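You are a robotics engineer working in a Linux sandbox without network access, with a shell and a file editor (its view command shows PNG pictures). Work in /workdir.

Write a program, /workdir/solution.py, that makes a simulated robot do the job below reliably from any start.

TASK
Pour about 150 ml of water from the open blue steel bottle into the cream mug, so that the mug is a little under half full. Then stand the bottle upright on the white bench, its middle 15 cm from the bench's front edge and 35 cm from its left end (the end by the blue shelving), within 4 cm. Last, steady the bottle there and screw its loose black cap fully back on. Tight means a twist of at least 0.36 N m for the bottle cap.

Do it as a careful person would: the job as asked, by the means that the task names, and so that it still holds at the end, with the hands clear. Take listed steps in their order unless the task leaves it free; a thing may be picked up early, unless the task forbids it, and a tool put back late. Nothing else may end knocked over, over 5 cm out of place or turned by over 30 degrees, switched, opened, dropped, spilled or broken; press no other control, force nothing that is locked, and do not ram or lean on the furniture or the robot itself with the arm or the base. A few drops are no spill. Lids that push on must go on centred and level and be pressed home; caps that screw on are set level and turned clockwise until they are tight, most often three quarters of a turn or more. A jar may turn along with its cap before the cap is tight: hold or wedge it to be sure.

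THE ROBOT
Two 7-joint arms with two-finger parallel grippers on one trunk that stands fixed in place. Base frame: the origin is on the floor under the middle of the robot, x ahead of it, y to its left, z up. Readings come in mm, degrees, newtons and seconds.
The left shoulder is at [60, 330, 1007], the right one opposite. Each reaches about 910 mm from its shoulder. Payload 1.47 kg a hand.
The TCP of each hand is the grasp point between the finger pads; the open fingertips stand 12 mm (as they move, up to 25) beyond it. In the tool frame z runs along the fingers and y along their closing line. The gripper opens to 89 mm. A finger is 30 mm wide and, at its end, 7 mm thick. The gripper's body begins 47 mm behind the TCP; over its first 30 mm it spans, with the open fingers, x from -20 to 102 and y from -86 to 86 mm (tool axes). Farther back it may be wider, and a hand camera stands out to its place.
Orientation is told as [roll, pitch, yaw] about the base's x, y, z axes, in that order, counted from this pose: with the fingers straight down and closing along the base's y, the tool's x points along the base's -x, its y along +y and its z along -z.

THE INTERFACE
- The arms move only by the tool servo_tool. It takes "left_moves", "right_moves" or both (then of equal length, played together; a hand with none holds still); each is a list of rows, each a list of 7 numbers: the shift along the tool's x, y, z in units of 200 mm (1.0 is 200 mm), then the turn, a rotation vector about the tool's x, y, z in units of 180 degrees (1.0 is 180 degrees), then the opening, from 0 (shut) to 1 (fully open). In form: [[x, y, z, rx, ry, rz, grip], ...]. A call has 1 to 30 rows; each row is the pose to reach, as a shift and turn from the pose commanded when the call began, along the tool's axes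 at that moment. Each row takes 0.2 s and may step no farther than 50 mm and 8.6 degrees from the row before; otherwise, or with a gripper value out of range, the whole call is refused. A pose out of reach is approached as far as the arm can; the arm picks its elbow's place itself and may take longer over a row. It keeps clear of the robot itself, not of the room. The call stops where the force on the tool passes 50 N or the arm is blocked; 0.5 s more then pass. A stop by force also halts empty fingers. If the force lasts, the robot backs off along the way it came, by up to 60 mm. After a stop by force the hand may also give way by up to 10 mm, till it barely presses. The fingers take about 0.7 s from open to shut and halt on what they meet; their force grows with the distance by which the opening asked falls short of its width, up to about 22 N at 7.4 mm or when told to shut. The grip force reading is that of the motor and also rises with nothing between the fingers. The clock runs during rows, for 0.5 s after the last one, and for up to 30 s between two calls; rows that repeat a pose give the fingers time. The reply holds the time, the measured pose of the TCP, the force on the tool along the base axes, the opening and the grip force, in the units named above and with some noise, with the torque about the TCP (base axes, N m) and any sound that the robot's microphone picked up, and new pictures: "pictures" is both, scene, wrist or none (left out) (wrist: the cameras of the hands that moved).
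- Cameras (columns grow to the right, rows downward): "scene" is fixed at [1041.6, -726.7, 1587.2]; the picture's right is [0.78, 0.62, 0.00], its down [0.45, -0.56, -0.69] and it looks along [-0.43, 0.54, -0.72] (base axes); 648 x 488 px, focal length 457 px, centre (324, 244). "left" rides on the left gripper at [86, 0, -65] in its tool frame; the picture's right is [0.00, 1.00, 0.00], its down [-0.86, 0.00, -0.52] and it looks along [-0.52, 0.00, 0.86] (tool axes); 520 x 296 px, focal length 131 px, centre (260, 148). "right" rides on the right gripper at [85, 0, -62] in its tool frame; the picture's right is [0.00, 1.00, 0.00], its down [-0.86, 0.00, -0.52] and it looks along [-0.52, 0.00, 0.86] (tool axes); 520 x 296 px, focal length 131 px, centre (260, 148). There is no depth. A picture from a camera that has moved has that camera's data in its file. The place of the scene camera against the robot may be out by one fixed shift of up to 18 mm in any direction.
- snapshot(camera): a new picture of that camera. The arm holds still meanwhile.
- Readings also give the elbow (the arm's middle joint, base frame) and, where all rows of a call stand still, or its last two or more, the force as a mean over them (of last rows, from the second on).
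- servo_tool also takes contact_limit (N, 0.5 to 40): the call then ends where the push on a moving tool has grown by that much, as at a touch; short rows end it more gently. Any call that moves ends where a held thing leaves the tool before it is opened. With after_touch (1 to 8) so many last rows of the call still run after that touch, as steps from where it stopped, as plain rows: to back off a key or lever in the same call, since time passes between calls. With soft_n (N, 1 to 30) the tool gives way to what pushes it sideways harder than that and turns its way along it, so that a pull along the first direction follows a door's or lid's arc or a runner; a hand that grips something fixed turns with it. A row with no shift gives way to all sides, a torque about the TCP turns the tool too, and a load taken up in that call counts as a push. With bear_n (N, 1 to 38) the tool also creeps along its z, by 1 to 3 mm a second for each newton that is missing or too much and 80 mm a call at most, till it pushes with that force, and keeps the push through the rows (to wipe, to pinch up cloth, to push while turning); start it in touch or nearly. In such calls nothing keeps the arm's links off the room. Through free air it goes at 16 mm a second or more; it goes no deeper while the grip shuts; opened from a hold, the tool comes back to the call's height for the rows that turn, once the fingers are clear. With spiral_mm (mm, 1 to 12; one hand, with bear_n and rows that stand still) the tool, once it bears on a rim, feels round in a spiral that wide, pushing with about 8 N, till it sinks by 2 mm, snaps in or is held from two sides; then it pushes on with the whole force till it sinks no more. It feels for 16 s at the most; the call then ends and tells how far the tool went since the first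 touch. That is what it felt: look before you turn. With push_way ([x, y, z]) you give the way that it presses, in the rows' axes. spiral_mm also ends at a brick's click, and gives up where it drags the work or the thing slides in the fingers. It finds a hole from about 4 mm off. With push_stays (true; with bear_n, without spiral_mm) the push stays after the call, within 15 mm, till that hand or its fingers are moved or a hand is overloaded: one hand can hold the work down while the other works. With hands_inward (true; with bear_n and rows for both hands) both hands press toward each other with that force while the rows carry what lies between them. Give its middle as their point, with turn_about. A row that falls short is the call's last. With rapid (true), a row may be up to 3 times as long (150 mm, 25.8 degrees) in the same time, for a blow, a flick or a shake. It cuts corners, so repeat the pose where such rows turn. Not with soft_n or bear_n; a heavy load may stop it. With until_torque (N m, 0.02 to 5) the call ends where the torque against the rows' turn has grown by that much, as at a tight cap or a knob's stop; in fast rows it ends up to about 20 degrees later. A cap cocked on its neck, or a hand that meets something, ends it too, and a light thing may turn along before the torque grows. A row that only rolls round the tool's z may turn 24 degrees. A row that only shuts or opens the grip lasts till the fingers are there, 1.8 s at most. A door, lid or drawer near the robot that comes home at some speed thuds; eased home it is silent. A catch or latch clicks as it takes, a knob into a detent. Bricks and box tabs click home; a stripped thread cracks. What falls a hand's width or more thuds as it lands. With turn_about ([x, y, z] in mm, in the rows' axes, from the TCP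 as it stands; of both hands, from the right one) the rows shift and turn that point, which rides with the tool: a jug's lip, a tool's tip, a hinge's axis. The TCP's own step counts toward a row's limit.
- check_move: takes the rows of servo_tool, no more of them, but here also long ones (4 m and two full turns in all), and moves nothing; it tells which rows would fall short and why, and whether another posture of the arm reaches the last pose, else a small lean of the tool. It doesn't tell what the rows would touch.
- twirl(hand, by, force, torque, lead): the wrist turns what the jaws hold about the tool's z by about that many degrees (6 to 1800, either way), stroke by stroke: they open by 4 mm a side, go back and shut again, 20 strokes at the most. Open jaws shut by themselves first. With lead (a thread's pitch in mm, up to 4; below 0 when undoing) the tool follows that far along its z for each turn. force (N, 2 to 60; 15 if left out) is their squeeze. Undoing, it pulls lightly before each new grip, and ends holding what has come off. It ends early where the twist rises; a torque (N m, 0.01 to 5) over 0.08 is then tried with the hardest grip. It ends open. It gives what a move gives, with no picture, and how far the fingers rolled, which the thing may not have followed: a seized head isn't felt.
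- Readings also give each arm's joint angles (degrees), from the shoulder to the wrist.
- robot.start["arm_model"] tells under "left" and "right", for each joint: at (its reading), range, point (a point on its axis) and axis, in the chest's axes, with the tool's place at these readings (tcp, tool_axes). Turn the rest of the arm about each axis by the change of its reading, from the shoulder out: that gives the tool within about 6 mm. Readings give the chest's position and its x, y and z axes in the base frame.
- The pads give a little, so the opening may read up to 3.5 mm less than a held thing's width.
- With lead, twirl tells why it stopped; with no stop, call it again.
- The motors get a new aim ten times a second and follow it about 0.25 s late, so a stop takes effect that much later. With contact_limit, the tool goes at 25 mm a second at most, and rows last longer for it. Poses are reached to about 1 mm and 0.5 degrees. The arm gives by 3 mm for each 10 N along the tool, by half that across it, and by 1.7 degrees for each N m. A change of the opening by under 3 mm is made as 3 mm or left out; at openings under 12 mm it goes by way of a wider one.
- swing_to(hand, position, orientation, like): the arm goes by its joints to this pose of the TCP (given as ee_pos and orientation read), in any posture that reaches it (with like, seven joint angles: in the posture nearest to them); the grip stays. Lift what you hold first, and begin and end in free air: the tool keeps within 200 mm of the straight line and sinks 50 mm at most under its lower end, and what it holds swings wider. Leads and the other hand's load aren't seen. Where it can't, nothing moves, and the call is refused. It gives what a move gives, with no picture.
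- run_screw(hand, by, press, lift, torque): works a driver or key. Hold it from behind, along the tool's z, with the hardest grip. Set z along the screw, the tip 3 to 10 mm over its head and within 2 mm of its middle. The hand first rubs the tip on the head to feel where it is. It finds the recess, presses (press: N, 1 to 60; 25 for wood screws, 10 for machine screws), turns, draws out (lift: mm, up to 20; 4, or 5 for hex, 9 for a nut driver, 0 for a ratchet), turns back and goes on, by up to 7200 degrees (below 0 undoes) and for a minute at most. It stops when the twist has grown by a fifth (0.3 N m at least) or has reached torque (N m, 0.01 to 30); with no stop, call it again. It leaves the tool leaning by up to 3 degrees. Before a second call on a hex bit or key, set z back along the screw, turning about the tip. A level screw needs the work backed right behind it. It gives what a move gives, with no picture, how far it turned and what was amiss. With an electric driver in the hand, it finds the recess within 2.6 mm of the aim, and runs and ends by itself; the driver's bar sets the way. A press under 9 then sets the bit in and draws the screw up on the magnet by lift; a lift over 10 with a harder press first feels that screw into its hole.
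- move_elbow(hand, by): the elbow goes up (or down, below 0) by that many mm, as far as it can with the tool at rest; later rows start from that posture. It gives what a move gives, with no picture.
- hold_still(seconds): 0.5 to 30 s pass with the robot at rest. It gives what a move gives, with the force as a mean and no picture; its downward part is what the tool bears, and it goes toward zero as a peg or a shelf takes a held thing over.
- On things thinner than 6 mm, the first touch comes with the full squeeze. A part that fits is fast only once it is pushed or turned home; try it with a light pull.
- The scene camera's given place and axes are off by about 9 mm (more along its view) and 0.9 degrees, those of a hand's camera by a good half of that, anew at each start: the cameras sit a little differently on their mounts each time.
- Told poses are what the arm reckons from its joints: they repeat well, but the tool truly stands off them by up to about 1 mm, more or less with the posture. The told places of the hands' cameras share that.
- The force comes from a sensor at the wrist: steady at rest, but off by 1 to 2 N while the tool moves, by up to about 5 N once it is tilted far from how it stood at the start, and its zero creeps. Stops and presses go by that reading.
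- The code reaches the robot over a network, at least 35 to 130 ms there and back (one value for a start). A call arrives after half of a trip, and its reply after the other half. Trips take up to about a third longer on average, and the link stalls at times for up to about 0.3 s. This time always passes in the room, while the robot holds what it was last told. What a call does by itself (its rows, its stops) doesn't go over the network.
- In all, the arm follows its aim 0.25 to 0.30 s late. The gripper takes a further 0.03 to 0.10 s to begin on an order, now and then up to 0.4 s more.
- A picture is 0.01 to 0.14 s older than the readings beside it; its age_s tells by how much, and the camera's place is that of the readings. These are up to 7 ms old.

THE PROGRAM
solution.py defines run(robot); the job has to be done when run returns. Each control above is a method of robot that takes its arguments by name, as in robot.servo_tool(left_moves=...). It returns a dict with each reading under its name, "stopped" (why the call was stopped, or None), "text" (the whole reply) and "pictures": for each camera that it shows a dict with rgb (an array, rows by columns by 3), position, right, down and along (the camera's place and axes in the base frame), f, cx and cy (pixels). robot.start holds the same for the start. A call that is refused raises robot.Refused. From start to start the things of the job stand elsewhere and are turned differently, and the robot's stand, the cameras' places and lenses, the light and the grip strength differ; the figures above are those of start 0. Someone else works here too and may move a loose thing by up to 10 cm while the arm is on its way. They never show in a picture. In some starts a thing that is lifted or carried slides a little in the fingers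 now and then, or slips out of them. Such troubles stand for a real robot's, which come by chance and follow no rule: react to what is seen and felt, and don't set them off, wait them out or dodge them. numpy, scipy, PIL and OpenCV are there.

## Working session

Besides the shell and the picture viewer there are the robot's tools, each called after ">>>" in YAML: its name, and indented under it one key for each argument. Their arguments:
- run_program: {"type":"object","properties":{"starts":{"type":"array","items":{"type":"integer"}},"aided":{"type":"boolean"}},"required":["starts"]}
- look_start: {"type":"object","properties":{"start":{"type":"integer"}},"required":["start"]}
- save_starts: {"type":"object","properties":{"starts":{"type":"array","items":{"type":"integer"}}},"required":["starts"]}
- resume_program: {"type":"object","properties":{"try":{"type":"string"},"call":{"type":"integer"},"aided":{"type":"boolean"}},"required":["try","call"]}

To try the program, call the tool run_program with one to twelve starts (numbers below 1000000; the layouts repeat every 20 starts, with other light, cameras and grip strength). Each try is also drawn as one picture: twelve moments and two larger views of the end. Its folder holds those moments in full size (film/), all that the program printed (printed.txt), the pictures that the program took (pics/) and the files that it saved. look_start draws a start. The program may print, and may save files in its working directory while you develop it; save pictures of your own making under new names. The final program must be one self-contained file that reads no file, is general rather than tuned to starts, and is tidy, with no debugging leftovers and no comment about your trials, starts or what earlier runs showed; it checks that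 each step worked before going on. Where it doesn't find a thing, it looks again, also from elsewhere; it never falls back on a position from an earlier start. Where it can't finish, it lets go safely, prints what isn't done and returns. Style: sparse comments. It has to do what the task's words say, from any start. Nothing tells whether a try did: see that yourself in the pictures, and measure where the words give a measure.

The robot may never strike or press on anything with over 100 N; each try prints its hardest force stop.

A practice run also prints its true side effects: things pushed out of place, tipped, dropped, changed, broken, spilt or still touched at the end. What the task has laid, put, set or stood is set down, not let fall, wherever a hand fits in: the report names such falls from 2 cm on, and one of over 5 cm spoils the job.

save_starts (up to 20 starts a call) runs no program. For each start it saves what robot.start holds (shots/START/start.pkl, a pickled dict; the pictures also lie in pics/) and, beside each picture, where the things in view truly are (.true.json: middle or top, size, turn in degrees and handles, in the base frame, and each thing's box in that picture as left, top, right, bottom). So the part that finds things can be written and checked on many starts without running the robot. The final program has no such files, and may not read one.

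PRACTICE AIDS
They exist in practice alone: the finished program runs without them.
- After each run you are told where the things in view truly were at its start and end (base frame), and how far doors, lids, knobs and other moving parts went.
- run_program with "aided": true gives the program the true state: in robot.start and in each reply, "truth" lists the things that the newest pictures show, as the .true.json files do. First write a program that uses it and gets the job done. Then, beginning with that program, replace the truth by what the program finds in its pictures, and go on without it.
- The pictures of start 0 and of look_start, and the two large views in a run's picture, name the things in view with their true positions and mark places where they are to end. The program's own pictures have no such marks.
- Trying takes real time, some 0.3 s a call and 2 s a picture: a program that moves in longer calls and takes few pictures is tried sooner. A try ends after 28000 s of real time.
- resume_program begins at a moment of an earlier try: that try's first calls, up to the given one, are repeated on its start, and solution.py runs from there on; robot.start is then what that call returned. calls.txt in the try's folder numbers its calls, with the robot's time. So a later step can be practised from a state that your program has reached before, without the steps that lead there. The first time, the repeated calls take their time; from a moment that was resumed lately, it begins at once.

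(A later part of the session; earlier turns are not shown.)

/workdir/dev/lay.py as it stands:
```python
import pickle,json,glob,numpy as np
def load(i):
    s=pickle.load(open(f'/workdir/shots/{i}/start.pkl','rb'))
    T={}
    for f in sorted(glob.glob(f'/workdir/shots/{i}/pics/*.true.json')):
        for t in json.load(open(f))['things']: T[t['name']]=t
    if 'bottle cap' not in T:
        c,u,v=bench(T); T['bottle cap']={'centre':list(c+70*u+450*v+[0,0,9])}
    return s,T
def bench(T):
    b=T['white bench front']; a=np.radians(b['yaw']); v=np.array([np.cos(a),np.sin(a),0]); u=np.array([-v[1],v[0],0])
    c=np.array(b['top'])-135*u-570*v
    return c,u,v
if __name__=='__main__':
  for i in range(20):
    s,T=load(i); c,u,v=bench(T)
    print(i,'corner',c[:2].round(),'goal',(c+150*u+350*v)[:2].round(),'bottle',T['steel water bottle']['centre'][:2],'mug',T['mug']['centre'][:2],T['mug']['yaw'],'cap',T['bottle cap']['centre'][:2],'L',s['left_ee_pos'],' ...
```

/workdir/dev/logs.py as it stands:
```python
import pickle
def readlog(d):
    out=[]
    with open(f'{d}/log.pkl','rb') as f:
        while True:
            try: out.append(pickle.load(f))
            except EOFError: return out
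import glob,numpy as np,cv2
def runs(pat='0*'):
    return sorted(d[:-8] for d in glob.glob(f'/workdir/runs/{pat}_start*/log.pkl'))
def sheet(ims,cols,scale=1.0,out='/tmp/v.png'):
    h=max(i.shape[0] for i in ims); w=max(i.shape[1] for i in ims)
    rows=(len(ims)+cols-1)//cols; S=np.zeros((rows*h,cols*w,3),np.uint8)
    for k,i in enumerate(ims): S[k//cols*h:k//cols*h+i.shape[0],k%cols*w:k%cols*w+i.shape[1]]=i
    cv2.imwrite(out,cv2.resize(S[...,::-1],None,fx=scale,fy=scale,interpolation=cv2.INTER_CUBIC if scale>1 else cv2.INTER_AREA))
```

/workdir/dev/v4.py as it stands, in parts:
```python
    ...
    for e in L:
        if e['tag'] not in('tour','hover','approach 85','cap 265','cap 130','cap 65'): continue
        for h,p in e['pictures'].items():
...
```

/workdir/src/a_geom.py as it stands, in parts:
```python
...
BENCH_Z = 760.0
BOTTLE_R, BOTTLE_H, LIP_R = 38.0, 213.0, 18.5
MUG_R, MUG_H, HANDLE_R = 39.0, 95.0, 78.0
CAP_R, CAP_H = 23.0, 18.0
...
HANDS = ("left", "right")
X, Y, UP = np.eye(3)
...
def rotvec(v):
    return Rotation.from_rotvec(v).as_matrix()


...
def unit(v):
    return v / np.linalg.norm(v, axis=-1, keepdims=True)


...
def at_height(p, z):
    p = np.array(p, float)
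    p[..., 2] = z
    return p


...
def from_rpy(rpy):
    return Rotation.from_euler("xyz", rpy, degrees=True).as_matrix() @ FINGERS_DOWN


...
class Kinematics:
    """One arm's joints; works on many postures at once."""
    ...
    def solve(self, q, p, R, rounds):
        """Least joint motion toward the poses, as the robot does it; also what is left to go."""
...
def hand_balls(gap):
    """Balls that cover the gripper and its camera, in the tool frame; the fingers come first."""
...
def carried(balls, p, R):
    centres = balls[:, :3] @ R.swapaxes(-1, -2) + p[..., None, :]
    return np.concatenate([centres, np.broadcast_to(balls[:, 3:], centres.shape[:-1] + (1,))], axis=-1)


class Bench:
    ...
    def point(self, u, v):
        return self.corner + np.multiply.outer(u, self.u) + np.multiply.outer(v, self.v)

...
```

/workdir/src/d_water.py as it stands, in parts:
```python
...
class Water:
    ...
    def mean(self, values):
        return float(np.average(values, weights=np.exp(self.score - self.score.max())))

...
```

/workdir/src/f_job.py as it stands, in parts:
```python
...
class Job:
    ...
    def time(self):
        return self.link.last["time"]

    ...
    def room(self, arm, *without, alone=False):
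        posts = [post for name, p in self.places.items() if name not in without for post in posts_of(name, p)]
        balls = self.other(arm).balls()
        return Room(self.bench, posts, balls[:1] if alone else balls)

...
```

View /tmp/v1.png

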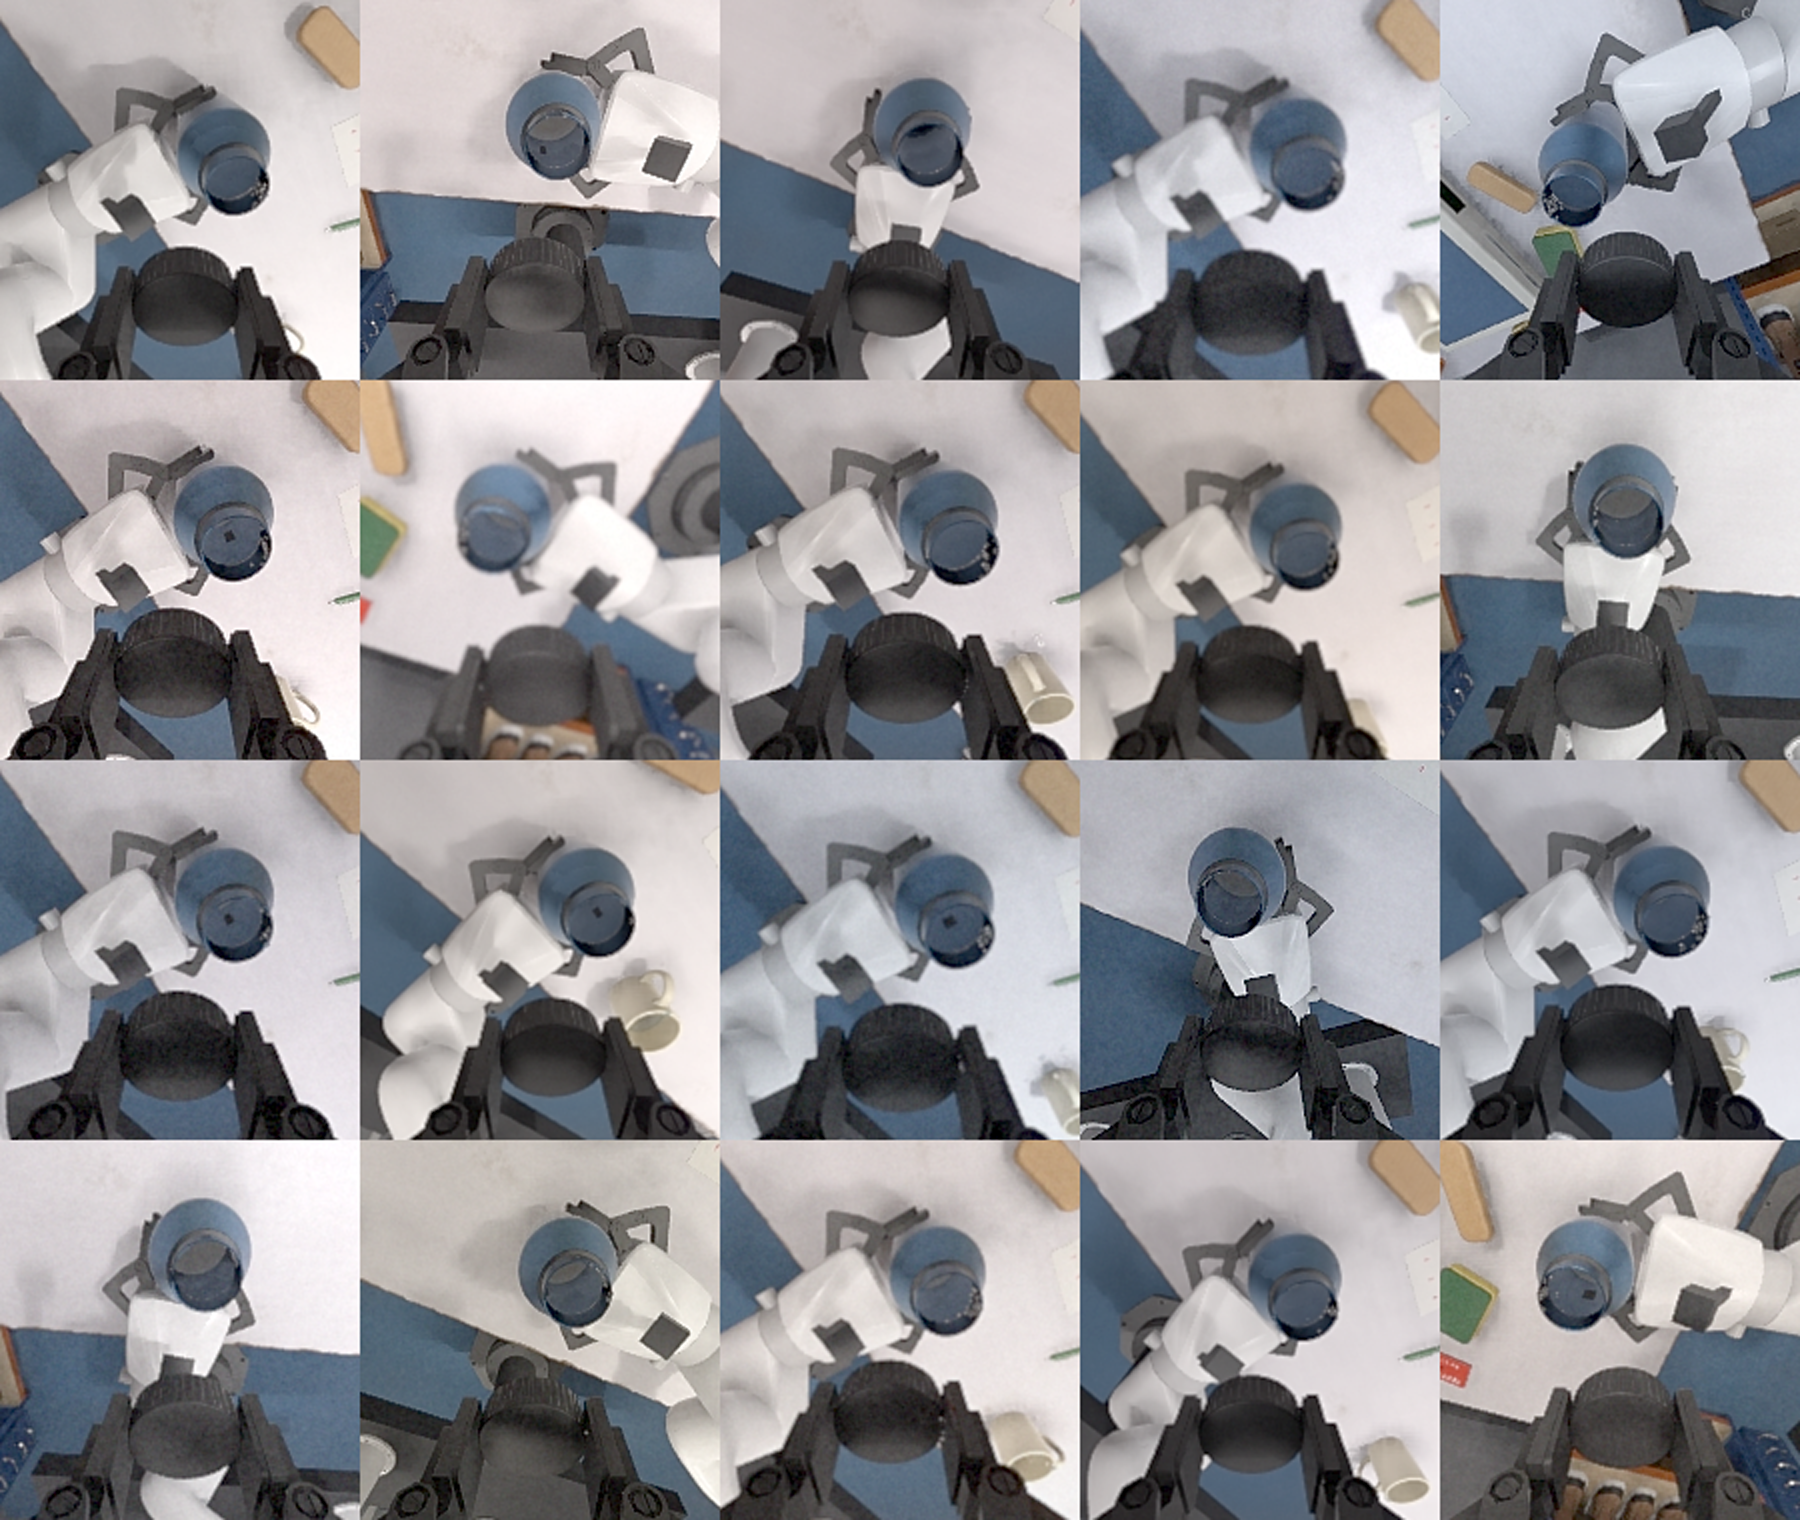

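View /tmp/v2.png

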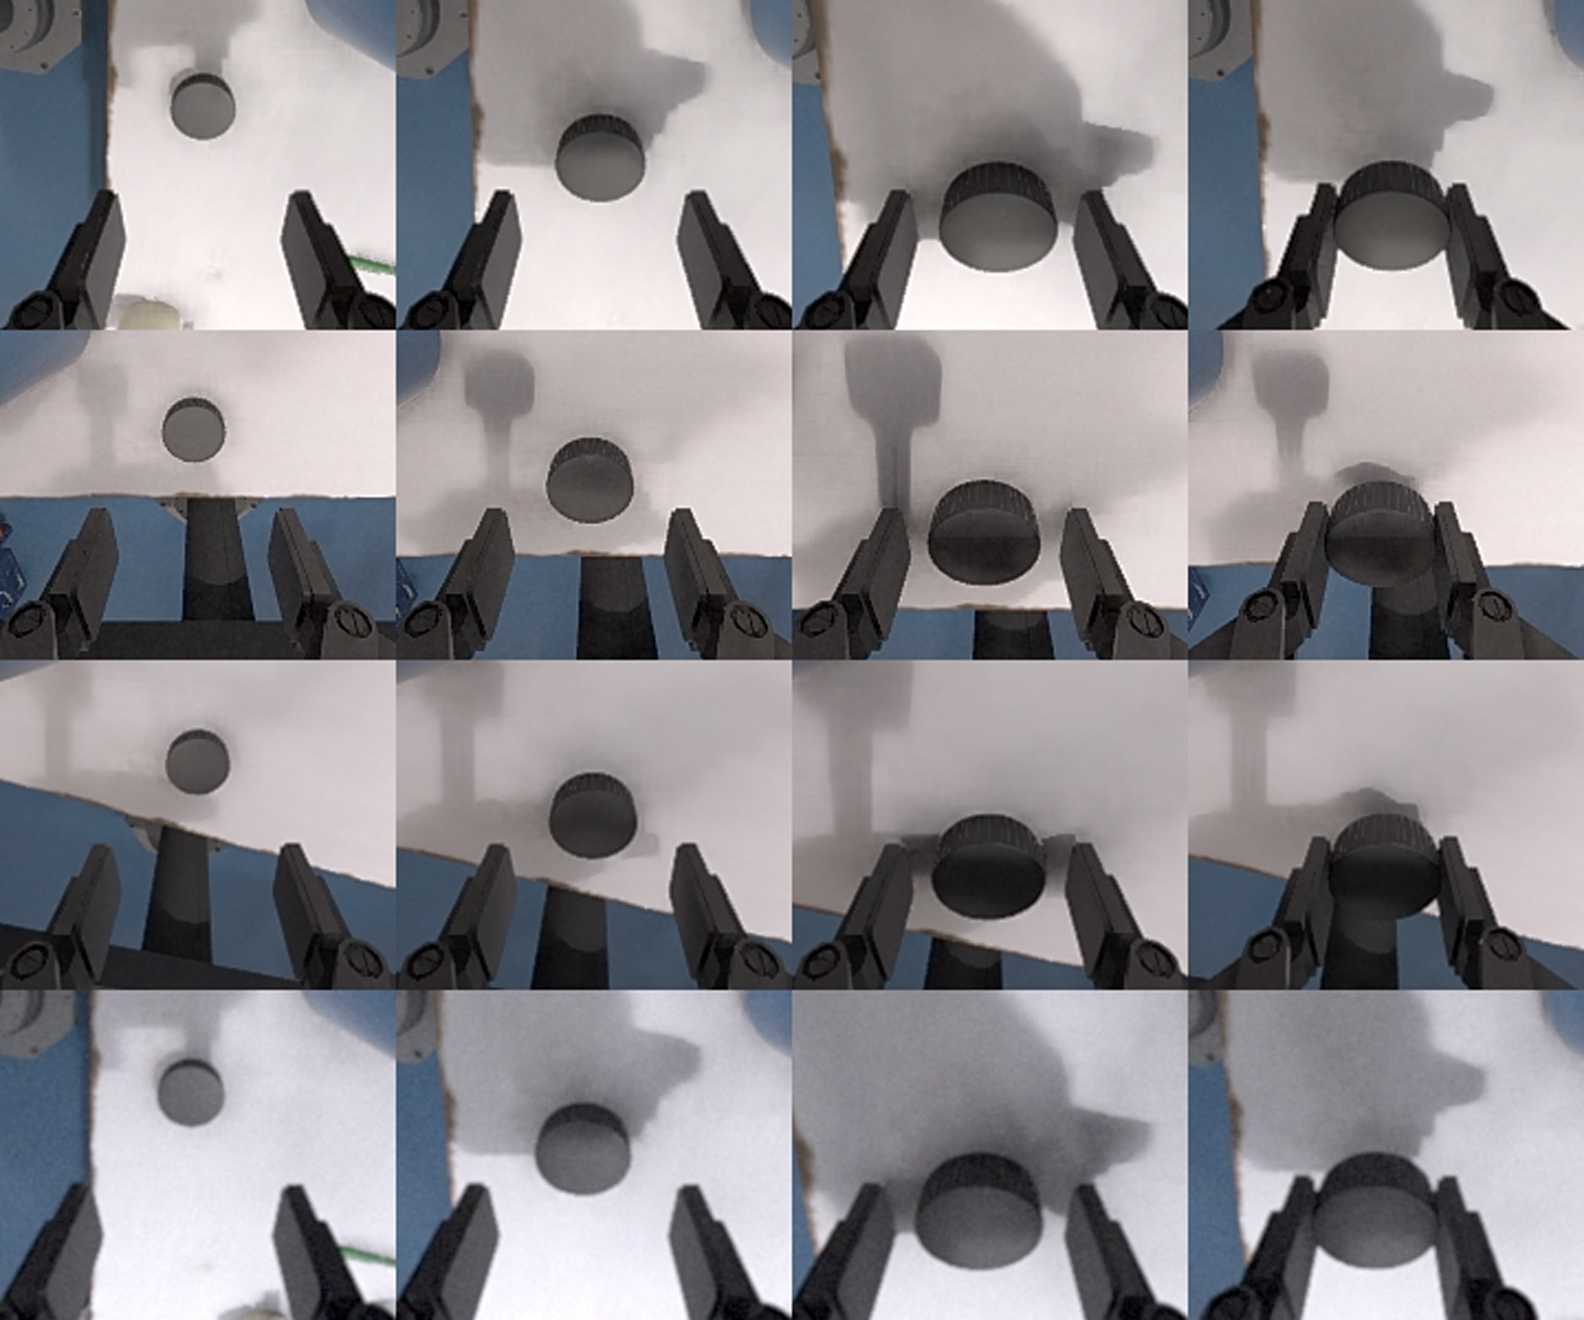

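```bash
cd /workdir/dev; cat > v6.py <<'E'
from c1 import *
ims=[]
for k,d in enumerate(runs('01[124]')):
    L=readlog(d)
    T=[i for i,e in enumerate(L) if e['tag']=='tilted']
    if len(T)>=3 and k%4==0:
        ims+=[list(L[i]['pictures'].values())[0]['rgb'] for i in [T[0]-1,T[0],T[1],T[2]]]
    first={}
    for e in L:
        for t in e['truth']:
            n=t['name']
            if 'centre' not in t: continue
            c=np.array(t['centre'])
            if n in first and np.linalg.norm(c-first[n])>6 and not (n in('steel water bottle',) and e['tag'] in('held','tilted','stood')) and not (n=='bottle cap' and e['tag'] not in('tour','hover','survey','held','stood','cap 265','cap 130','cap 65','cap 26')): print(d[-11:],e['tag'],n,first[n],c)
            first[n]=c
sheet(ims,4,0.9)
E
python3 v6.py
```

```text
/012_start5 approach 0 red arrow sticker [865.  90. 761.] [865.  60. 761.]
014_start16 approach 55 red arrow sticker [ 605. -477.  761.] [ 583. -498.  761.]
014_start16 approach 28 red arrow sticker [ 583. -498.  761.] [ 562. -520.  761.]
```

View /tmp/v.png

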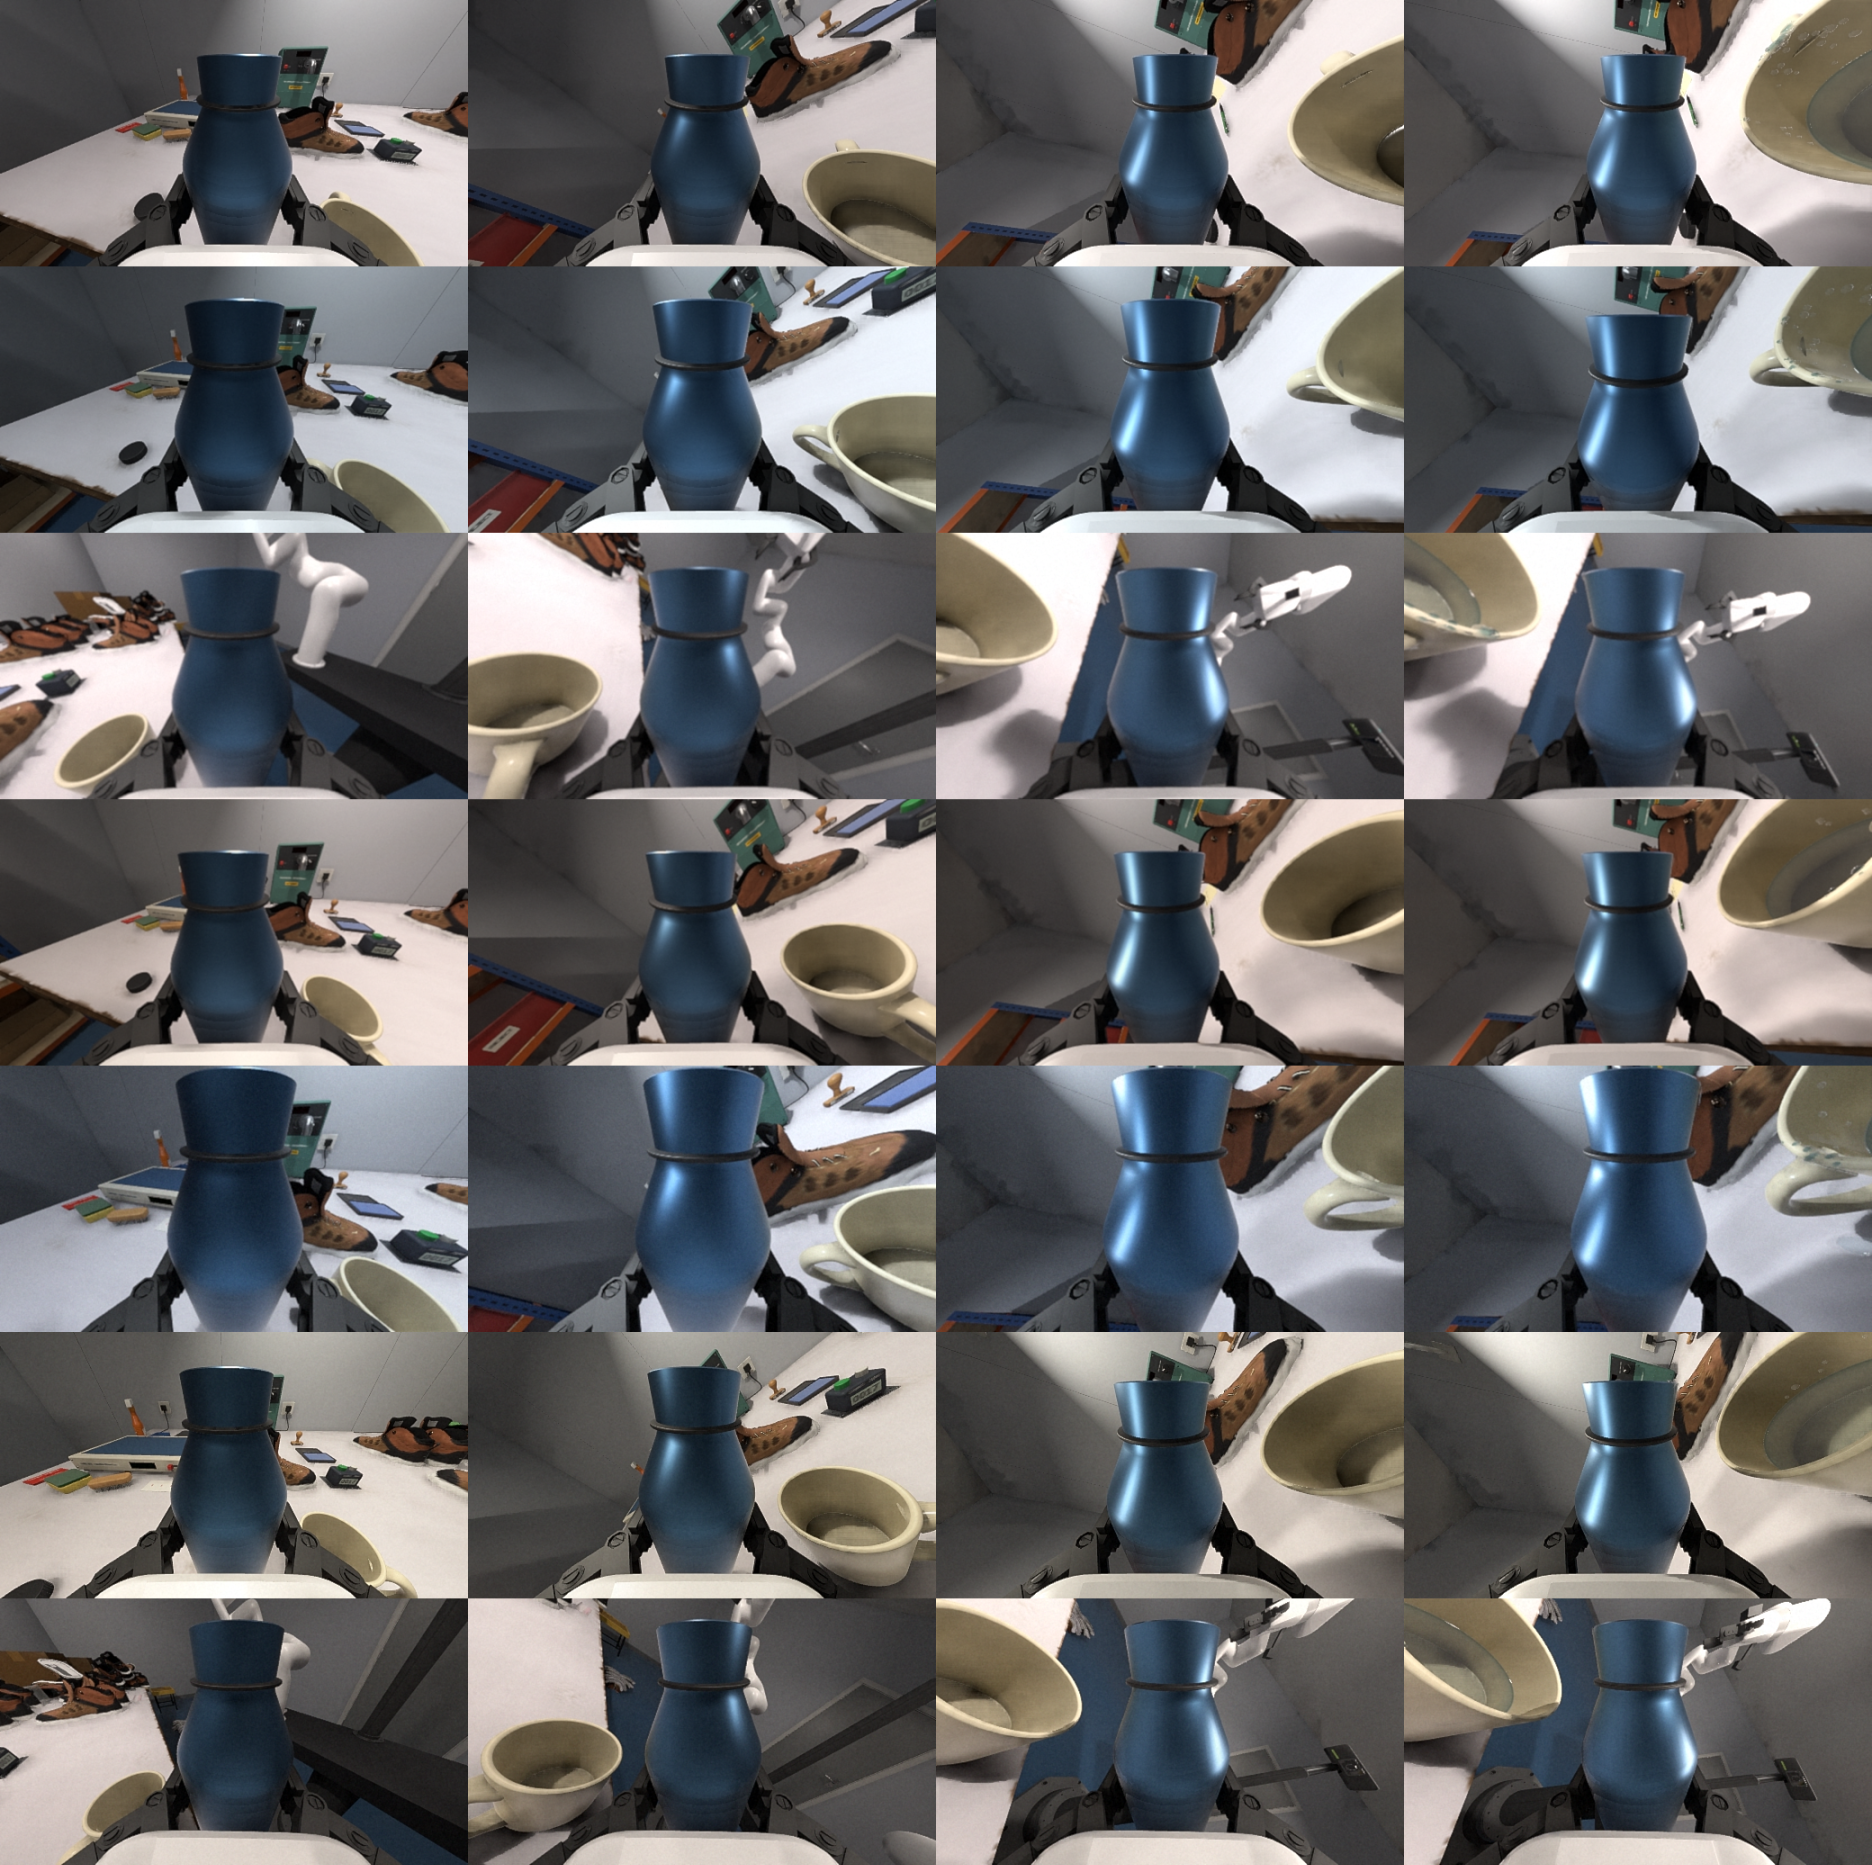

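```bash
cd /workdir/src; cat > e_see.py <<'E'


# ---------------------------------------------------------------- pictures

def ramp(x, zero, one):
    return np.clip((x - zero) / (one - zero), 0, 1)


def white_of(rgb):
    """The bench's colour in a picture: its bright, nearly grey part."""
    pixels = rgb[::3, ::3].reshape(-1, 3)
    low, high = pixels.min(axis=1), pixels.max(axis=1)
    level = np.median(pixels[low >= np.percentile(low, 85)])
    pale = pixels[(low > 0.6 * level) & (high < 250) & (low > 0.8 * high)]
    return level * (np.median(pale / pale.mean(axis=1, keepdims=True), axis=0) if len(pale) > 50 else np.ones(3))


class Camera:
    """How a camera truly sits against its told place: a shift and a turn in its own axes."""
    DOUBT = np.array([4.0, 4.0, 9.0, 0.5, 0.5, 0.5])

    def __init__(self):
        self.mount = np.zeros(6)

    def calibrate(self, views):
        """Find the mount at which the rays to the same feature meet, from picture to picture."""
        features = [view.features() for view in views]
        first, second = [], []
        for (a, (rays_a, keys_a)), (b, (rays_b, keys_b)) in itertools.combinations(zip(views, features), 2):
            if min(len(keys_a), len(keys_b)) < 10 or np.linalg.norm(a.told[0] - b.told[0]) < 30:
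                continue
            cost = 1 - keys_a @ keys_b.T
            best, two = cost.argmin(axis=1), np.partition(cost, 1, axis=1)
            good = (cost.argmin(axis=0)[best] == np.arange(len(best))) & (two[:, 0] < 0.7 * two[:, 1])
            first.append((a, rays_a[good]))
            second.append((b, rays_b[best[good]]))

        def misses(mount):
            out = []
            for (a, rays_a), (b, rays_b) in zip(first, second):
                (eye_a, A), (eye_b, B) = a.pose(mount), b.pose(mount)
                base = unit(eye_b - eye_a)
                line_a, line_b = np.cross(base, rays_b @ B.T) @ A, np.cross(rays_a @ A.T, base) @ B
                size = np.sqrt(np.sum(line_a[:, :2] ** 2 + line_b[:, :2] ** 2, axis=1))
                out.append(np.sum(rays_a * line_a, axis=1) / size * a.f)
            return np.concatenate([np.zeros(0), *out])

        near = np.abs(misses(np.zeros(6))) < 8
        mount = np.zeros(6)
        for scale in (5, 1.2):
            mount = least_squares(lambda m: np.r_[misses(m)[near] / 0.35, m / self.DOUBT], mount,
                                  loss="cauchy", f_scale=scale).x
        self.mount = mount
        return int(np.sum(np.abs(misses(mount)) < 1))


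class View:
    """One picture: its geometry, how much each pixel looks like each thing, and where the robot hides the room."""
    BODY_ROWS = 0.84

    def __init__(self, picture, camera, balls):
        self.camera, self.balls, self.f = camera, balls, picture["f"]
        self.centre = np.array([picture["cx"], picture["cy"]]) - 0.5
        self.told = (np.array(picture["position"], float),
                     np.column_stack([picture["right"], picture["down"], picture["along"]]))
        self.raw = np.asarray(picture["rgb"], np.uint8)
        smooth = cv2.GaussianBlur(self.raw.astype(np.float32), (0, 0), 0.7)
        self.rgb = (smooth / white_of(smooth)).astype(np.float32)
        red, green, blue = np.moveaxis(np.log(self.rgb + 0.04), 2, 0)
        light, warm, fresh = (red + green + blue) / 3, red - blue, green - (red + blue) / 2
        grey = ramp(np.abs(warm), 0.16, 0.08)
        self.likeness = {
            "bench": grey * ramp(light, -0.85, -0.55),
            "cap": grey * ramp(light, -0.55, -0.85),
            "bottle": np.maximum(ramp(warm, -0.12, -0.3), ramp(light, -2.2, -2.6) * ramp(warm, 0.0, -0.15)),
            "mug": ramp(warm, 0.05, 0.14) * ramp(warm, 0.5, 0.38) * ramp(light, -1.5, -1.1) * ramp(fresh, 0.0, 0.03),
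        }
        self.contrast = {"bench": light, "cap": -light, "bottle": -0.6 * red - warm, "mug": 3 * warm}
        self.aim()

    def pose(self, mount):
        eye, axes = self.told
        return eye + axes @ mount[:3], axes @ rotvec(np.radians(mount[3:]))

    def aim(self):
        """Take over the camera's mount, and work out the depth at which each pixel meets the robot."""
        self.eye, self.axes = self.pose(self.camera.mount)
        rows, columns = self.raw.shape[:2]
        rays = self.rays(np.moveaxis(np.mgrid[:columns, :rows].T, 2, 2)).astype(np.float32)
        lengths = np.linalg.norm(rays, axis=2)
        self.cover = np.full((rows, columns), 1e4, np.float32)
        for centre, radius in zip((self.balls[:, :3] - self.eye) @ self.axes, self.balls[:, 3]):
            along = rays @ centre / lengths
            hit = (along > 0) & (along ** 2 > centre @ centre - radius ** 2) & (centre @ centre > (radius + 8) ** 2)
            self.cover[hit] = np.minimum(self.cover[hit], (along[hit] - radius) / lengths[hit])
        self.cover[int(self.BODY_ROWS * rows):] = 0

    def rays(self, pixels):
        flat = (pixels - self.centre) / self.f
        return np.concatenate([flat, np.ones_like(flat[..., :1])], axis=-1)

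    def project(self, points):
        local = (points - self.eye) @ self.axes
        return local[..., :2] / np.maximum(local[..., 2:], 1.0) * self.f + self.centre, local[..., 2]

    @staticmethod
    def sample(layer, pixels):
        flat = np.clip(pixels, -9, 9999).astype(np.float32).reshape(-1, pixels.shape[-2], 2)
        parts = [cv2.remap(layer, flat[i:i + 30000], None, cv2.INTER_LINEAR) for i in range(0, len(flat), 30000)]
        return np.concatenate(parts).reshape(pixels.shape[:-1])

    def shows(self, pixels, depth):
        inside = np.all((pixels > 1) & (pixels < np.array(self.raw.shape[1::-1]) - 2), axis=-1)
        return inside & (depth > 10) & (self.sample(self.cover, pixels) > depth)

    def features(self):
        """Rays and descriptors of features, found in the picture as it would look from straight above."""
        size, mm = 640, 1.8
        ahead = self.eye + self.axes[:, 2] * (self.eye[2] - BENCH_Z) / max(-self.axes[2, 2], 0.7)
        corner = at_height(ahead, BENCH_Z) - (size * mm / 2, size * mm / 2, 0)

        def on_bench(at):
            return corner + mm * (at[..., :1] * Y + at[..., 1:] * X)

        pixels, depth = self.project(on_bench(np.mgrid[:size, :size].T))
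        grey = cv2.remap(cv2.cvtColor(self.raw, cv2.COLOR_RGB2GRAY), pixels.astype(np.float32), None, cv2.INTER_CUBIC)
        mask = cv2.erode(self.shows(pixels, depth).astype(np.uint8), np.ones((13, 13)))
        sift = cv2.SIFT_create(1500, contrastThreshold=0.02, enable_precise_upscale=True)
        points, keys = sift.detectAndCompute(grey, mask)
        if keys is None:
            return np.zeros((0, 3)), np.zeros((0, 128))
        rays = self.rays(self.project(on_bench(np.array([point.pt for point in points])))[0])
        return rays, np.sqrt(keys / keys.sum(axis=1, keepdims=True))
E
cd ../dev; cat > see.py <<'E'
import sys,time,os
from logs import *
import lay
for f in ('a_geom','b_plan','e_see'): exec(open(f'/workdir/src/{f}.py').read())
np.set_printoptions(precision=2,suppress=True,linewidth=200)
NAMES={"bottle": "steel water bottle", "mug": "mug", "cap": "bottle cap"}
class Run:
    def __init__(s,d):
        s.d=d; s.L=readlog(d); st=s.L[0]['state']; s.name=d.split('/')[-1]
        s.kin={h:Kinematics(st['arm_model'][h],np.array(st['chest position'],float)) for h in HANDS}
        s.cams={h:Camera() for h in HANDS+('scene',)}
    def tool(s,e,h): return np.array(e['state'][h+'_ee_pos']),from_rpy(e['state'][h+'_orientation'])
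    def balls(s,e):
        out=[]
        for h in HANDS:
            p,R,links=s.kin[h].links(np.array(e['state'][h+'_joint angles'],float)[None])
            out+=[links[0],carried(hand_balls(e['state'][h+'_finger_gap']),*s.tool(e,h))]
        return np.vstack(out)
    def views(s,tags,hand=None):
        out=[]
        for e in s.L:
            if e['tag'] in tags:
                for h,p in e['pictures'].items():
                    if h==hand or (hand is None and h!='scene'):
                        v=View(p,s.cams[h],s.balls(e)); v.e=e; v.hand=h; out.append(v)
        return out
    def load(s,which=0):
        M=pickle.load(open('/tmp/mounts2.pkl','rb'))
        for h in HANDS:
            if (s.d,h) in M: s.cams[h].mount=M[s.d,h][which]
        return s
def good(pat='01[124]'): return [d for d in runs(pat) if '336' not in d]
E
cat > c3.py <<'E'
from see import *
M0=pickle.load(open('/tmp/mounts.pkl','rb')); out={}; D=[]
for d in good():
    r=Run(d)
    for h in HANDS:
        T=r.views(('tour',),h); t0=time.time()
        n=r.cams[h].calibrate(T); m=r.cams[h].mount; t1=time.time()
        A=r.views(('start','tour','hover','cap 265','cap 130','capped'),h)
        n2=r.cams[h].calibrate(A); m2=r.cams[h].mount
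        out[d,h]=(m,m2); D.append(m2-m)
        print(r.name,h[0],m,n,round(t1-t0,1),'|',m2-m,n2,M0[d,h][1]-m2)
print(np.std(D,0),np.mean(D,0))
pickle.dump(out,open('/tmp/mounts2.pkl','wb'))
E
python3 c3.py | tail -22
```

```text
014_start112 r [-8.96 -0.81 11.54  0.2   0.29  0.09] 620 0.7 | [ 0.02 -0.24 -0.43 -0.01 -0.01 -0.  ] 781 [-0.21 -0.43  0.09 -0.03  0.01  0.07]
014_start14 l [-6.12 -0.91 -3.97 -0.07  0.23 -0.07] 511 0.6 | [-0.61 -0.15  1.44 -0.02  0.08 -0.12] 1131 [ 0.1  -0.5   0.17 -0.03 -0.01 -0.  ]
014_start14 r [ 4.44  2.61  5.63  0.18  0.05 -0.24] 613 0.8 | [ 0.39 -0.17  1.2   0.   -0.04  0.06] 856 [-0.24 -0.43  0.47  0.02  0.03 -0.04]
014_start15 l [ 0.02 -2.36  7.55  0.05  0.06  0.32] 458 0.6 | [ 0.08  0.05  0.26 -0.   -0.04 -0.05] 863 [-0.63 -1.83 -0.   -0.12  0.08 -0.09]
014_start15 r [-4.7   3.32  0.61 -0.   -0.48 -0.16] 801 0.7 | [-0.83  0.14  0.66 -0.01  0.06  0.04] 915 [-0.12 -0.04  0.43  0.01  0.02 -0.03]
014_start16 l [-0.49  2.04 13.82 -0.01 -0.56 -0.87] 564 0.8 | [-0.97  0.64 -0.02  0.04  0.07  0.05] 880 [ 0.51  0.11 -0.01  0.01 -0.02  0.06]
014_start16 r [ 3.03 -1.73 -7.81 -0.17  0.24 -0.13] 348 0.7 | [ 0.31  0.25  0.74 -0.01 -0.04  0.1 ] 585 [-0.53  0.44  0.1   0.09  0.06  0.01]
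014_start17 l [-0.28  3.86  4.32 -0.24  0.14 -0.47] 510 0.6 | [ 0.6  -0.12  0.28 -0.03 -0.05  0.07] 996 [ 0.36 -0.13  0.13 -0.03 -0.03  0.07]
014_start17 r [-0.98  2.27 -7.99  0.18 -0.26 -0.06] 679 0.7 | [-0.16  0.54  0.24  0.02 -0.    0.05] 840 [ 0.07 -1.24  0.06 -0.08  0.01 -0.03]
014_start18 l [-1.79  1.02  2.71 -0.08 -0.25  0.17] 580 0.6 | [-0.24 -0.69  0.8  -0.    0.02 -0.11] 991 [ 1.41  0.69 -0.61  0.06 -0.07 -0.02]
014_start18 r [ 3.86  4.39  4.14 -0.09 -0.11 -0.47] 517 0.6 | [-0.23 -0.75 -0.34 -0.06  0.01  0.02] 723 [-0.39  0.4  -0.67  0.02  0.03 -0.02]
014_start19 l [ 0.18  2.56 -1.29  0.8   0.26 -0.06] 478 0.6 | [ 1.46 -1.02 -0.37 -0.07 -0.09 -0.07] 930 [-0.49 -3.81  1.29 -0.28  0.02 -0.03]
014_start19 r [ 2.93 -1.58  2.57  0.18  0.64  0.44] 687 0.6 | [-0.24 -0.49  0.02 -0.05  0.01 -0.01] 926 [ 0.21  0.03  0.51 -0.02 -0.02 -0.  ]
014_start23 l [ 3.41  6.16  2.54 -0.25 -0.17  0.57] 445 0.6 | [ 0.85 -1.15 -1.49 -0.06 -0.05 -0.14] 862 [ 0.67 -0.27  0.27 -0.02 -0.04 -0.02]
014_start23 r [-0.06  0.59  0.9   0.15 -0.33  0.28] 718 0.7 | [-0.24  0.11 -0.19  0.01  0.02  0.03] 874 [ 0.17 -0.96 -0.6  -0.06  0.01 -0.02]
014_start230 l [ 2.5  -0.09 -3.85 -0.11  0.04  0.42] 597 0.7 | [ 1.24 -0.91  0.25 -0.04 -0.08 -0.03] 1102 [-0.64 -0.4  -0.57 -0.03  0.05  0.01]
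014_start230 r [-0.95  3.64 -1.02 -0.25 -0.25  0.37] 518 0.6 | [-0.87 -0.52  0.59 -0.    0.08  0.04] 646 [-0.96 -1.37  0.77 -0.04  0.1   0.1 ]
014_start45 l [-1.85  3.62 -1.49 -0.03 -0.52 -0.46] 517 0.7 | [ 1.64 -1.13 -0.26 -0.1  -0.12 -0.01] 1103 [ 0.27 -0.44  0.19 -0.04 -0.02 -0.04]
014_start45 r [ 1.44  1.7  -6.79  0.09 -0.04 -0.23] 688 0.7 | [ 0.63 -1.03 -0.26 -0.04 -0.02 -0.05] 865 [-0.27 -0.04 -0.09 -0.    0.02  0.02]
014_start67 l [-1.53  1.55 -6.84  0.43 -0.38  0.52] 609 0.8 | [ 0.44  0.51 -0.63  0.01 -0.03  0.08] 1082 [ 0.05 -0.37  0.69 -0.04 -0.    0.  ]
014_start67 r [-1.69 -0.72  1.62  0.18  0.1  -0.21] 672 0.7 | [-0.17 -0.21  0.17 -0.03  0.01  0.  ] 873 [-0.72 -1.37 -0.41 -0.11  0.04  0.04]
[0.74 0.67 0.65 0.05 0.06 0.07] [ 0.22 -0.25  0.11 -0.02 -0.02 -0.  ]
```

```bash
cd /workdir/src; cat >> e_see.py <<'E'


# ---------------------------------------------------------------- finding things

class Shape:
    """A round thing, by the heights and radii of its profile."""

    def __init__(self, name, profile):
        self.name = name
        self.z, self.r = np.array(profile, float).T
        self.slope = np.diff(self.r) / np.diff(self.z)
        self.convex = np.r_[True, np.diff(self.slope) < 0, True]

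    def outline(self, eye, count):
        """Points of the outline seen from eye, in the thing's frame; their outward normals; the mm each stands for."""
        away, height = np.hypot(eye[..., :1], eye[..., 1:2]) + 1e-6, eye[..., 2:]
        seen = np.arccos(np.clip((self.r[:-1] + self.slope * (height - self.z[:-1])) / away, -1, 1))
        seen = np.concatenate([np.pi * (height < 0), seen, np.pi * (height > self.z[-1])], axis=-1)
        angle, z, r = np.repeat(seen, 2, axis=-1)[..., 1:-1], np.repeat(self.z, 2), np.repeat(self.r, 2)
        length = np.hypot(np.diff(z), np.diff(r)) + np.abs(np.diff(angle)) * r[1:]
        length[..., ::2] *= self.convex
        length[..., 1::2] *= np.sin(seen[..., 1:-1]) > 1e-3
        shares = (np.arange(count) + 0.5) / count

        def spread(corners):
            values = corners[..., :-1, None] + np.diff(corners)[..., None] * shares
            return np.tile(values.reshape(values.shape[:-2] + (-1,)), 2)

        angle, z, r = spread(angle), spread(z), spread(r)
        around = np.arctan2(eye[..., 1:2], eye[..., :1]) + angle * np.repeat((1, -1), len(z) // 2)
        radial = np.stack([np.cos(around), np.sin(around), np.zeros_like(around)], axis=-1)
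        rise = -(away * np.cos(angle) - r) * np.where(height > z, 1, -1)
        normals = unit(np.abs(height - z)[..., None] * radial + (rise[..., None] + 1e-9) * UP)
        return r[:, None] * radial + z[:, None] * UP, normals, np.tile(np.repeat(length, count, axis=-1), 2) / count

    def match(self, views, feet, frame=np.eye(3), margin=7.0):
        """For each place, how well the pictures show the thing's colour just inside its outline and not outside."""
        total, weight = np.zeros((2, len(feet)))
        for view in views:
            points, normals, length = self.outline((view.eye - feet) @ frame, 3)
            points, normals = points @ frame.T + feet[:, None], normals @ frame.T
            (inner, depth), (outer, _) = view.project(points - margin * normals), view.project(points + margin * normals)
            share = length / length.sum(axis=1, keepdims=True) * view.shows(inner, depth) * view.shows(outer, depth)
            share *= ramp(np.linalg.norm(outer - inner, axis=-1), 0.5, 3.0)
            layer = view.likeness[self.name]
            total += np.sum(share * (view.sample(layer, inner) - view.sample(layer, outer)), axis=1)
            weight += share.sum(axis=1)
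        return total / (weight + 0.25)


def edges(view, name, points, normals, reach):
    """Search the picture along each normal for the thing's edge: its offset in mm, its clarity and the mm per pixel."""
    pixels, depth = view.project(points)
    step = view.project(points + normals)[0] - pixels
    mm = 1 / (np.linalg.norm(step, axis=1) + 1e-6)
    span = float(np.clip(np.median(reach / mm), 2.5, 25))
    offsets = np.arange(-math.ceil(span) - 2.5, math.ceil(span) + 2.6, 0.5)
    line = pixels[:, None] + offsets[:, None] * (step * mm[:, None])[:, None]
    shade, like = view.sample(view.shade(name), line), view.sample(view.likeness[name], line)
    drop = (shade[:, :-2] - shade[:, 2:])[:, 4:-4].clip(0)
    contrast = view.sample(view.contrast[name], line)
    score = (contrast[:, 3:-7] - contrast[:, 7:-3]).clip(0) * like[:, :-10] * (1 - 0.6 * like[:, 10:])
    offsets = offsets[5:-5]
    best = np.argmax(score * np.exp(-0.5 * (offsets / span) ** 2), axis=1)
    window = (np.abs(offsets - offsets[best, None]) < 1.3) * drop ** 3 + 1e-12 * (offsets == offsets[best, None])
    visible = view.shows(line[:, 3], depth) & view.shows(line[:, -4], depth) & view.shows(pixels[:, None], depth[:, None])[:, 0]
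    clarity = ramp(score[np.arange(len(best)), best], 0.08, 0.3)
    return window @ offsets / window.sum(axis=1) * mm, clarity, mm, visible


class Fit:
    """Moves a model till its edges lie on those in the pictures.

    model(x, view) gives points, normals, lengths and each point's motion along its normal with x.
    """

    def __init__(self, name, views, model, doubt, reaches):
        self.x, doubt = np.zeros(len(doubt)), np.array(doubt, float)
        for reach in reaches:
            rows = []
            for view in views:
                points, normals, length, slopes = model(self.x, view)
                offset, clarity, mm, visible = edges(view, name, points, normals, reach)
                rows.append(np.c_[offset, clarity, mm, length, slopes][visible])
                whole = length.sum()
            rows = np.vstack(rows)
            (offset, clarity, mm, length), slopes = rows[:, :4].T, rows[:, 4:]
            step = np.zeros_like(self.x)
            for blur in np.linspace(reach / 2, 0, 6):
                miss = (offset - slopes @ step) / (0.6 * mm + 0.3 + blur)
                weight = clarity * np.minimum(length / mm / 6, 1) / (1 + miss ** 2) ** 2 / (0.5 * mm + 0.3) ** 2
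                information = slopes.T * weight @ slopes + np.diag(doubt ** -2)
                step = np.linalg.solve(information, slopes.T * weight @ offset - self.x / doubt ** 2)
            self.x = self.x + step
        self.doubt = np.sqrt(np.diag(np.linalg.inv(information)))
        self.seen = length.sum() / whole
        self.support = float(length @ (clarity * (np.abs(miss) < 2)) / (length.sum() + 1e-6))


def fit_thing(shape, views, foot, frame, doubt, reaches):
    """The thing's foot and frame; doubt holds how far it may be shifted along, and turned about, the frame's axes."""
    def pose(x):
        return foot + frame @ x[:3], frame @ rotvec(np.radians([*x[3:], 0]))

    def model(x, view):
        origin, axes = pose(x)
        points, normals, length = shape.outline((view.eye - origin) @ axes, 14)
        slopes = np.c_[normals, np.radians(np.cross(points, normals)[:, :2])]
        keep = length > 0.02
        return points[keep] @ axes.T + origin, normals[keep] @ axes.T, length[keep], slopes[keep]

    fit = Fit(shape.name, views, model, doubt, reaches)
    fit.foot, fit.frame = pose(fit.x)
    return fit


SHAPES = {shape.name: shape for shape in (
    Shape("bottle", ((0, BOTTLE_R), (150, BOTTLE_R), (188, 20), (BOTTLE_H, 20))),
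    Shape("mug", ((0, MUG_R), (MUG_H, MUG_R))),
    Shape("cap", ((0, CAP_R), (CAP_H, CAP_R))))}
E
python3 - <<'E'
s=open('/workdir/src/e_see.py').read()
s=s.replace('''        self.contrast = {"bench": light, "cap": -light, "bottle": -0.6 * red - warm, "mug": 3 * warm}
''','''        self.contrast = {"bench": light, "cap": -light, "bottle": -0.6 * red - warm, "mug": 3 * warm}
''').replace('''    def pose(self, mount):
        eye''','''    def shade(self, name):
        return self.rgb @ np.float32({"bench": (1,1,1), "cap": (-1,-1,-1), "bottle": (-1,0,0.3), "mug": (0.5,0.5,-1)}[name])

    def pose(self, mount):
        eye''')
open('/workdir/src/e_see.py','w').write(s)
E
cd ../dev; cat > p1.py <<'E'
from see import *
# bottle profile from approach views
sh=SHAPES['bottle']; Z=[]
ims=[]
for d in good():
    r=Run(d).load(1)
    for v in r.views(('approach 85','approach 55','approach 28'))[:3]:
        foot=at_height(v.e['known'][NAMES['bottle']]['centre'],760)
        z=np.tile(np.arange(2,213,2.),2); side=np.repeat([1,-1],len(z)//2)
        rr=np.interp(z,sh.z,sh.r); sl=np.where((z>150)&(z<188),-18/38,0)
        e=v.eye-foot; rho=np.hypot(*e[:2]); a=np.arccos(np.clip((rr+sl*(e[2]-z))/rho,-1,1))*side+np.arctan2(e[1],e[0])
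        rad=np.c_[np.cos(a),np.sin(a),0*a]; P=foot+rr[:,None]*rad+z[:,None]*UP; n=unit(rad-sl[:,None]*UP)
        off,cl,mm,vis=edges(v,'bottle',P,n,5)
        k=len(z)//2; ok=vis&(cl>0.8); ok=ok[:k]&ok[k:]
        Z.append(np.where(ok,(off[:k]+off[k:])/2*np.hypot(1,sl[:k])+rr[:k],np.nan))
Z=np.array(Z)
for zz,m,s,n in zip(z,np.nanmedian(Z,0),np.nanstd(Z,0),np.isfinite(Z).sum(0)):
    if zz>120 or zz<12 or zz%20==0: print(f'{zz:.0f}:{m:.1f}({s:.1f},{n})',end='  ')
E
python3 p1.py
```

```text
2:35.7(0.4,19)  4:35.9(0.3,20)  6:35.9(0.3,22)  8:36.0(0.3,25)  10:36.0(0.4,25)  20:36.2(0.5,29)  40:36.6(0.4,38)  60:36.8(0.3,48)  80:37.1(0.4,53)  100:37.2(0.4,70)  120:37.2(0.4,70)  122:37.2(0.4,70)  124:37.2(0.4,71)  126:37.2(0.4,71)  128:37.2(0.4,70)  130:37.2(0.4,71)  132:37.2(0.4,71)  134:37.2(0.4,71)  136:37.2(0.4,71)  138:37.2(0.4,71)  140:37.2(0.4,71)  142:37.3(0.5,68)  144:37.2(0.5,71)  146:37.2(0.5,71)  148:37.2(0.4,69)  150:37.2(0.4,67)  152:37.7(0.6,62)  154:37.2(0.5,59)  156:36.5(0.5,55)  158:35.7(0.6,57)  160:34.8(0.5,57)  162:33.9(0.6,54)  164:32.9(0.6,50)  166:31.9(0.5,49)  168:30.9(0.7,52)  170:29.9(0.6,50)  172:28.9(0.7,49)  174:27.9(0.6,52)  176:26.8(0.6,54)  178:25.9(0.6,55)  180:24.8(0.6,57)  182:23.7(0.5,59)  184:22.7(0.5,64)  186:21.7(0.4,64)  188:20.7(0.4,67)  190:20.1(0.4,66)  192:19.7(0.3,45)  194:19.6(0.6,14)  196:19.4(0.2,62)  198:19.5(0.3,74)  200:19.4(0.3,74)  202:19.4(0.3,72)  204:19.5(0.3,72)  206:19.5(0.3,70)  208:19.5(0.3,73)  210:19.5(0.3,74)  212:19.4(0.3,71)  
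```

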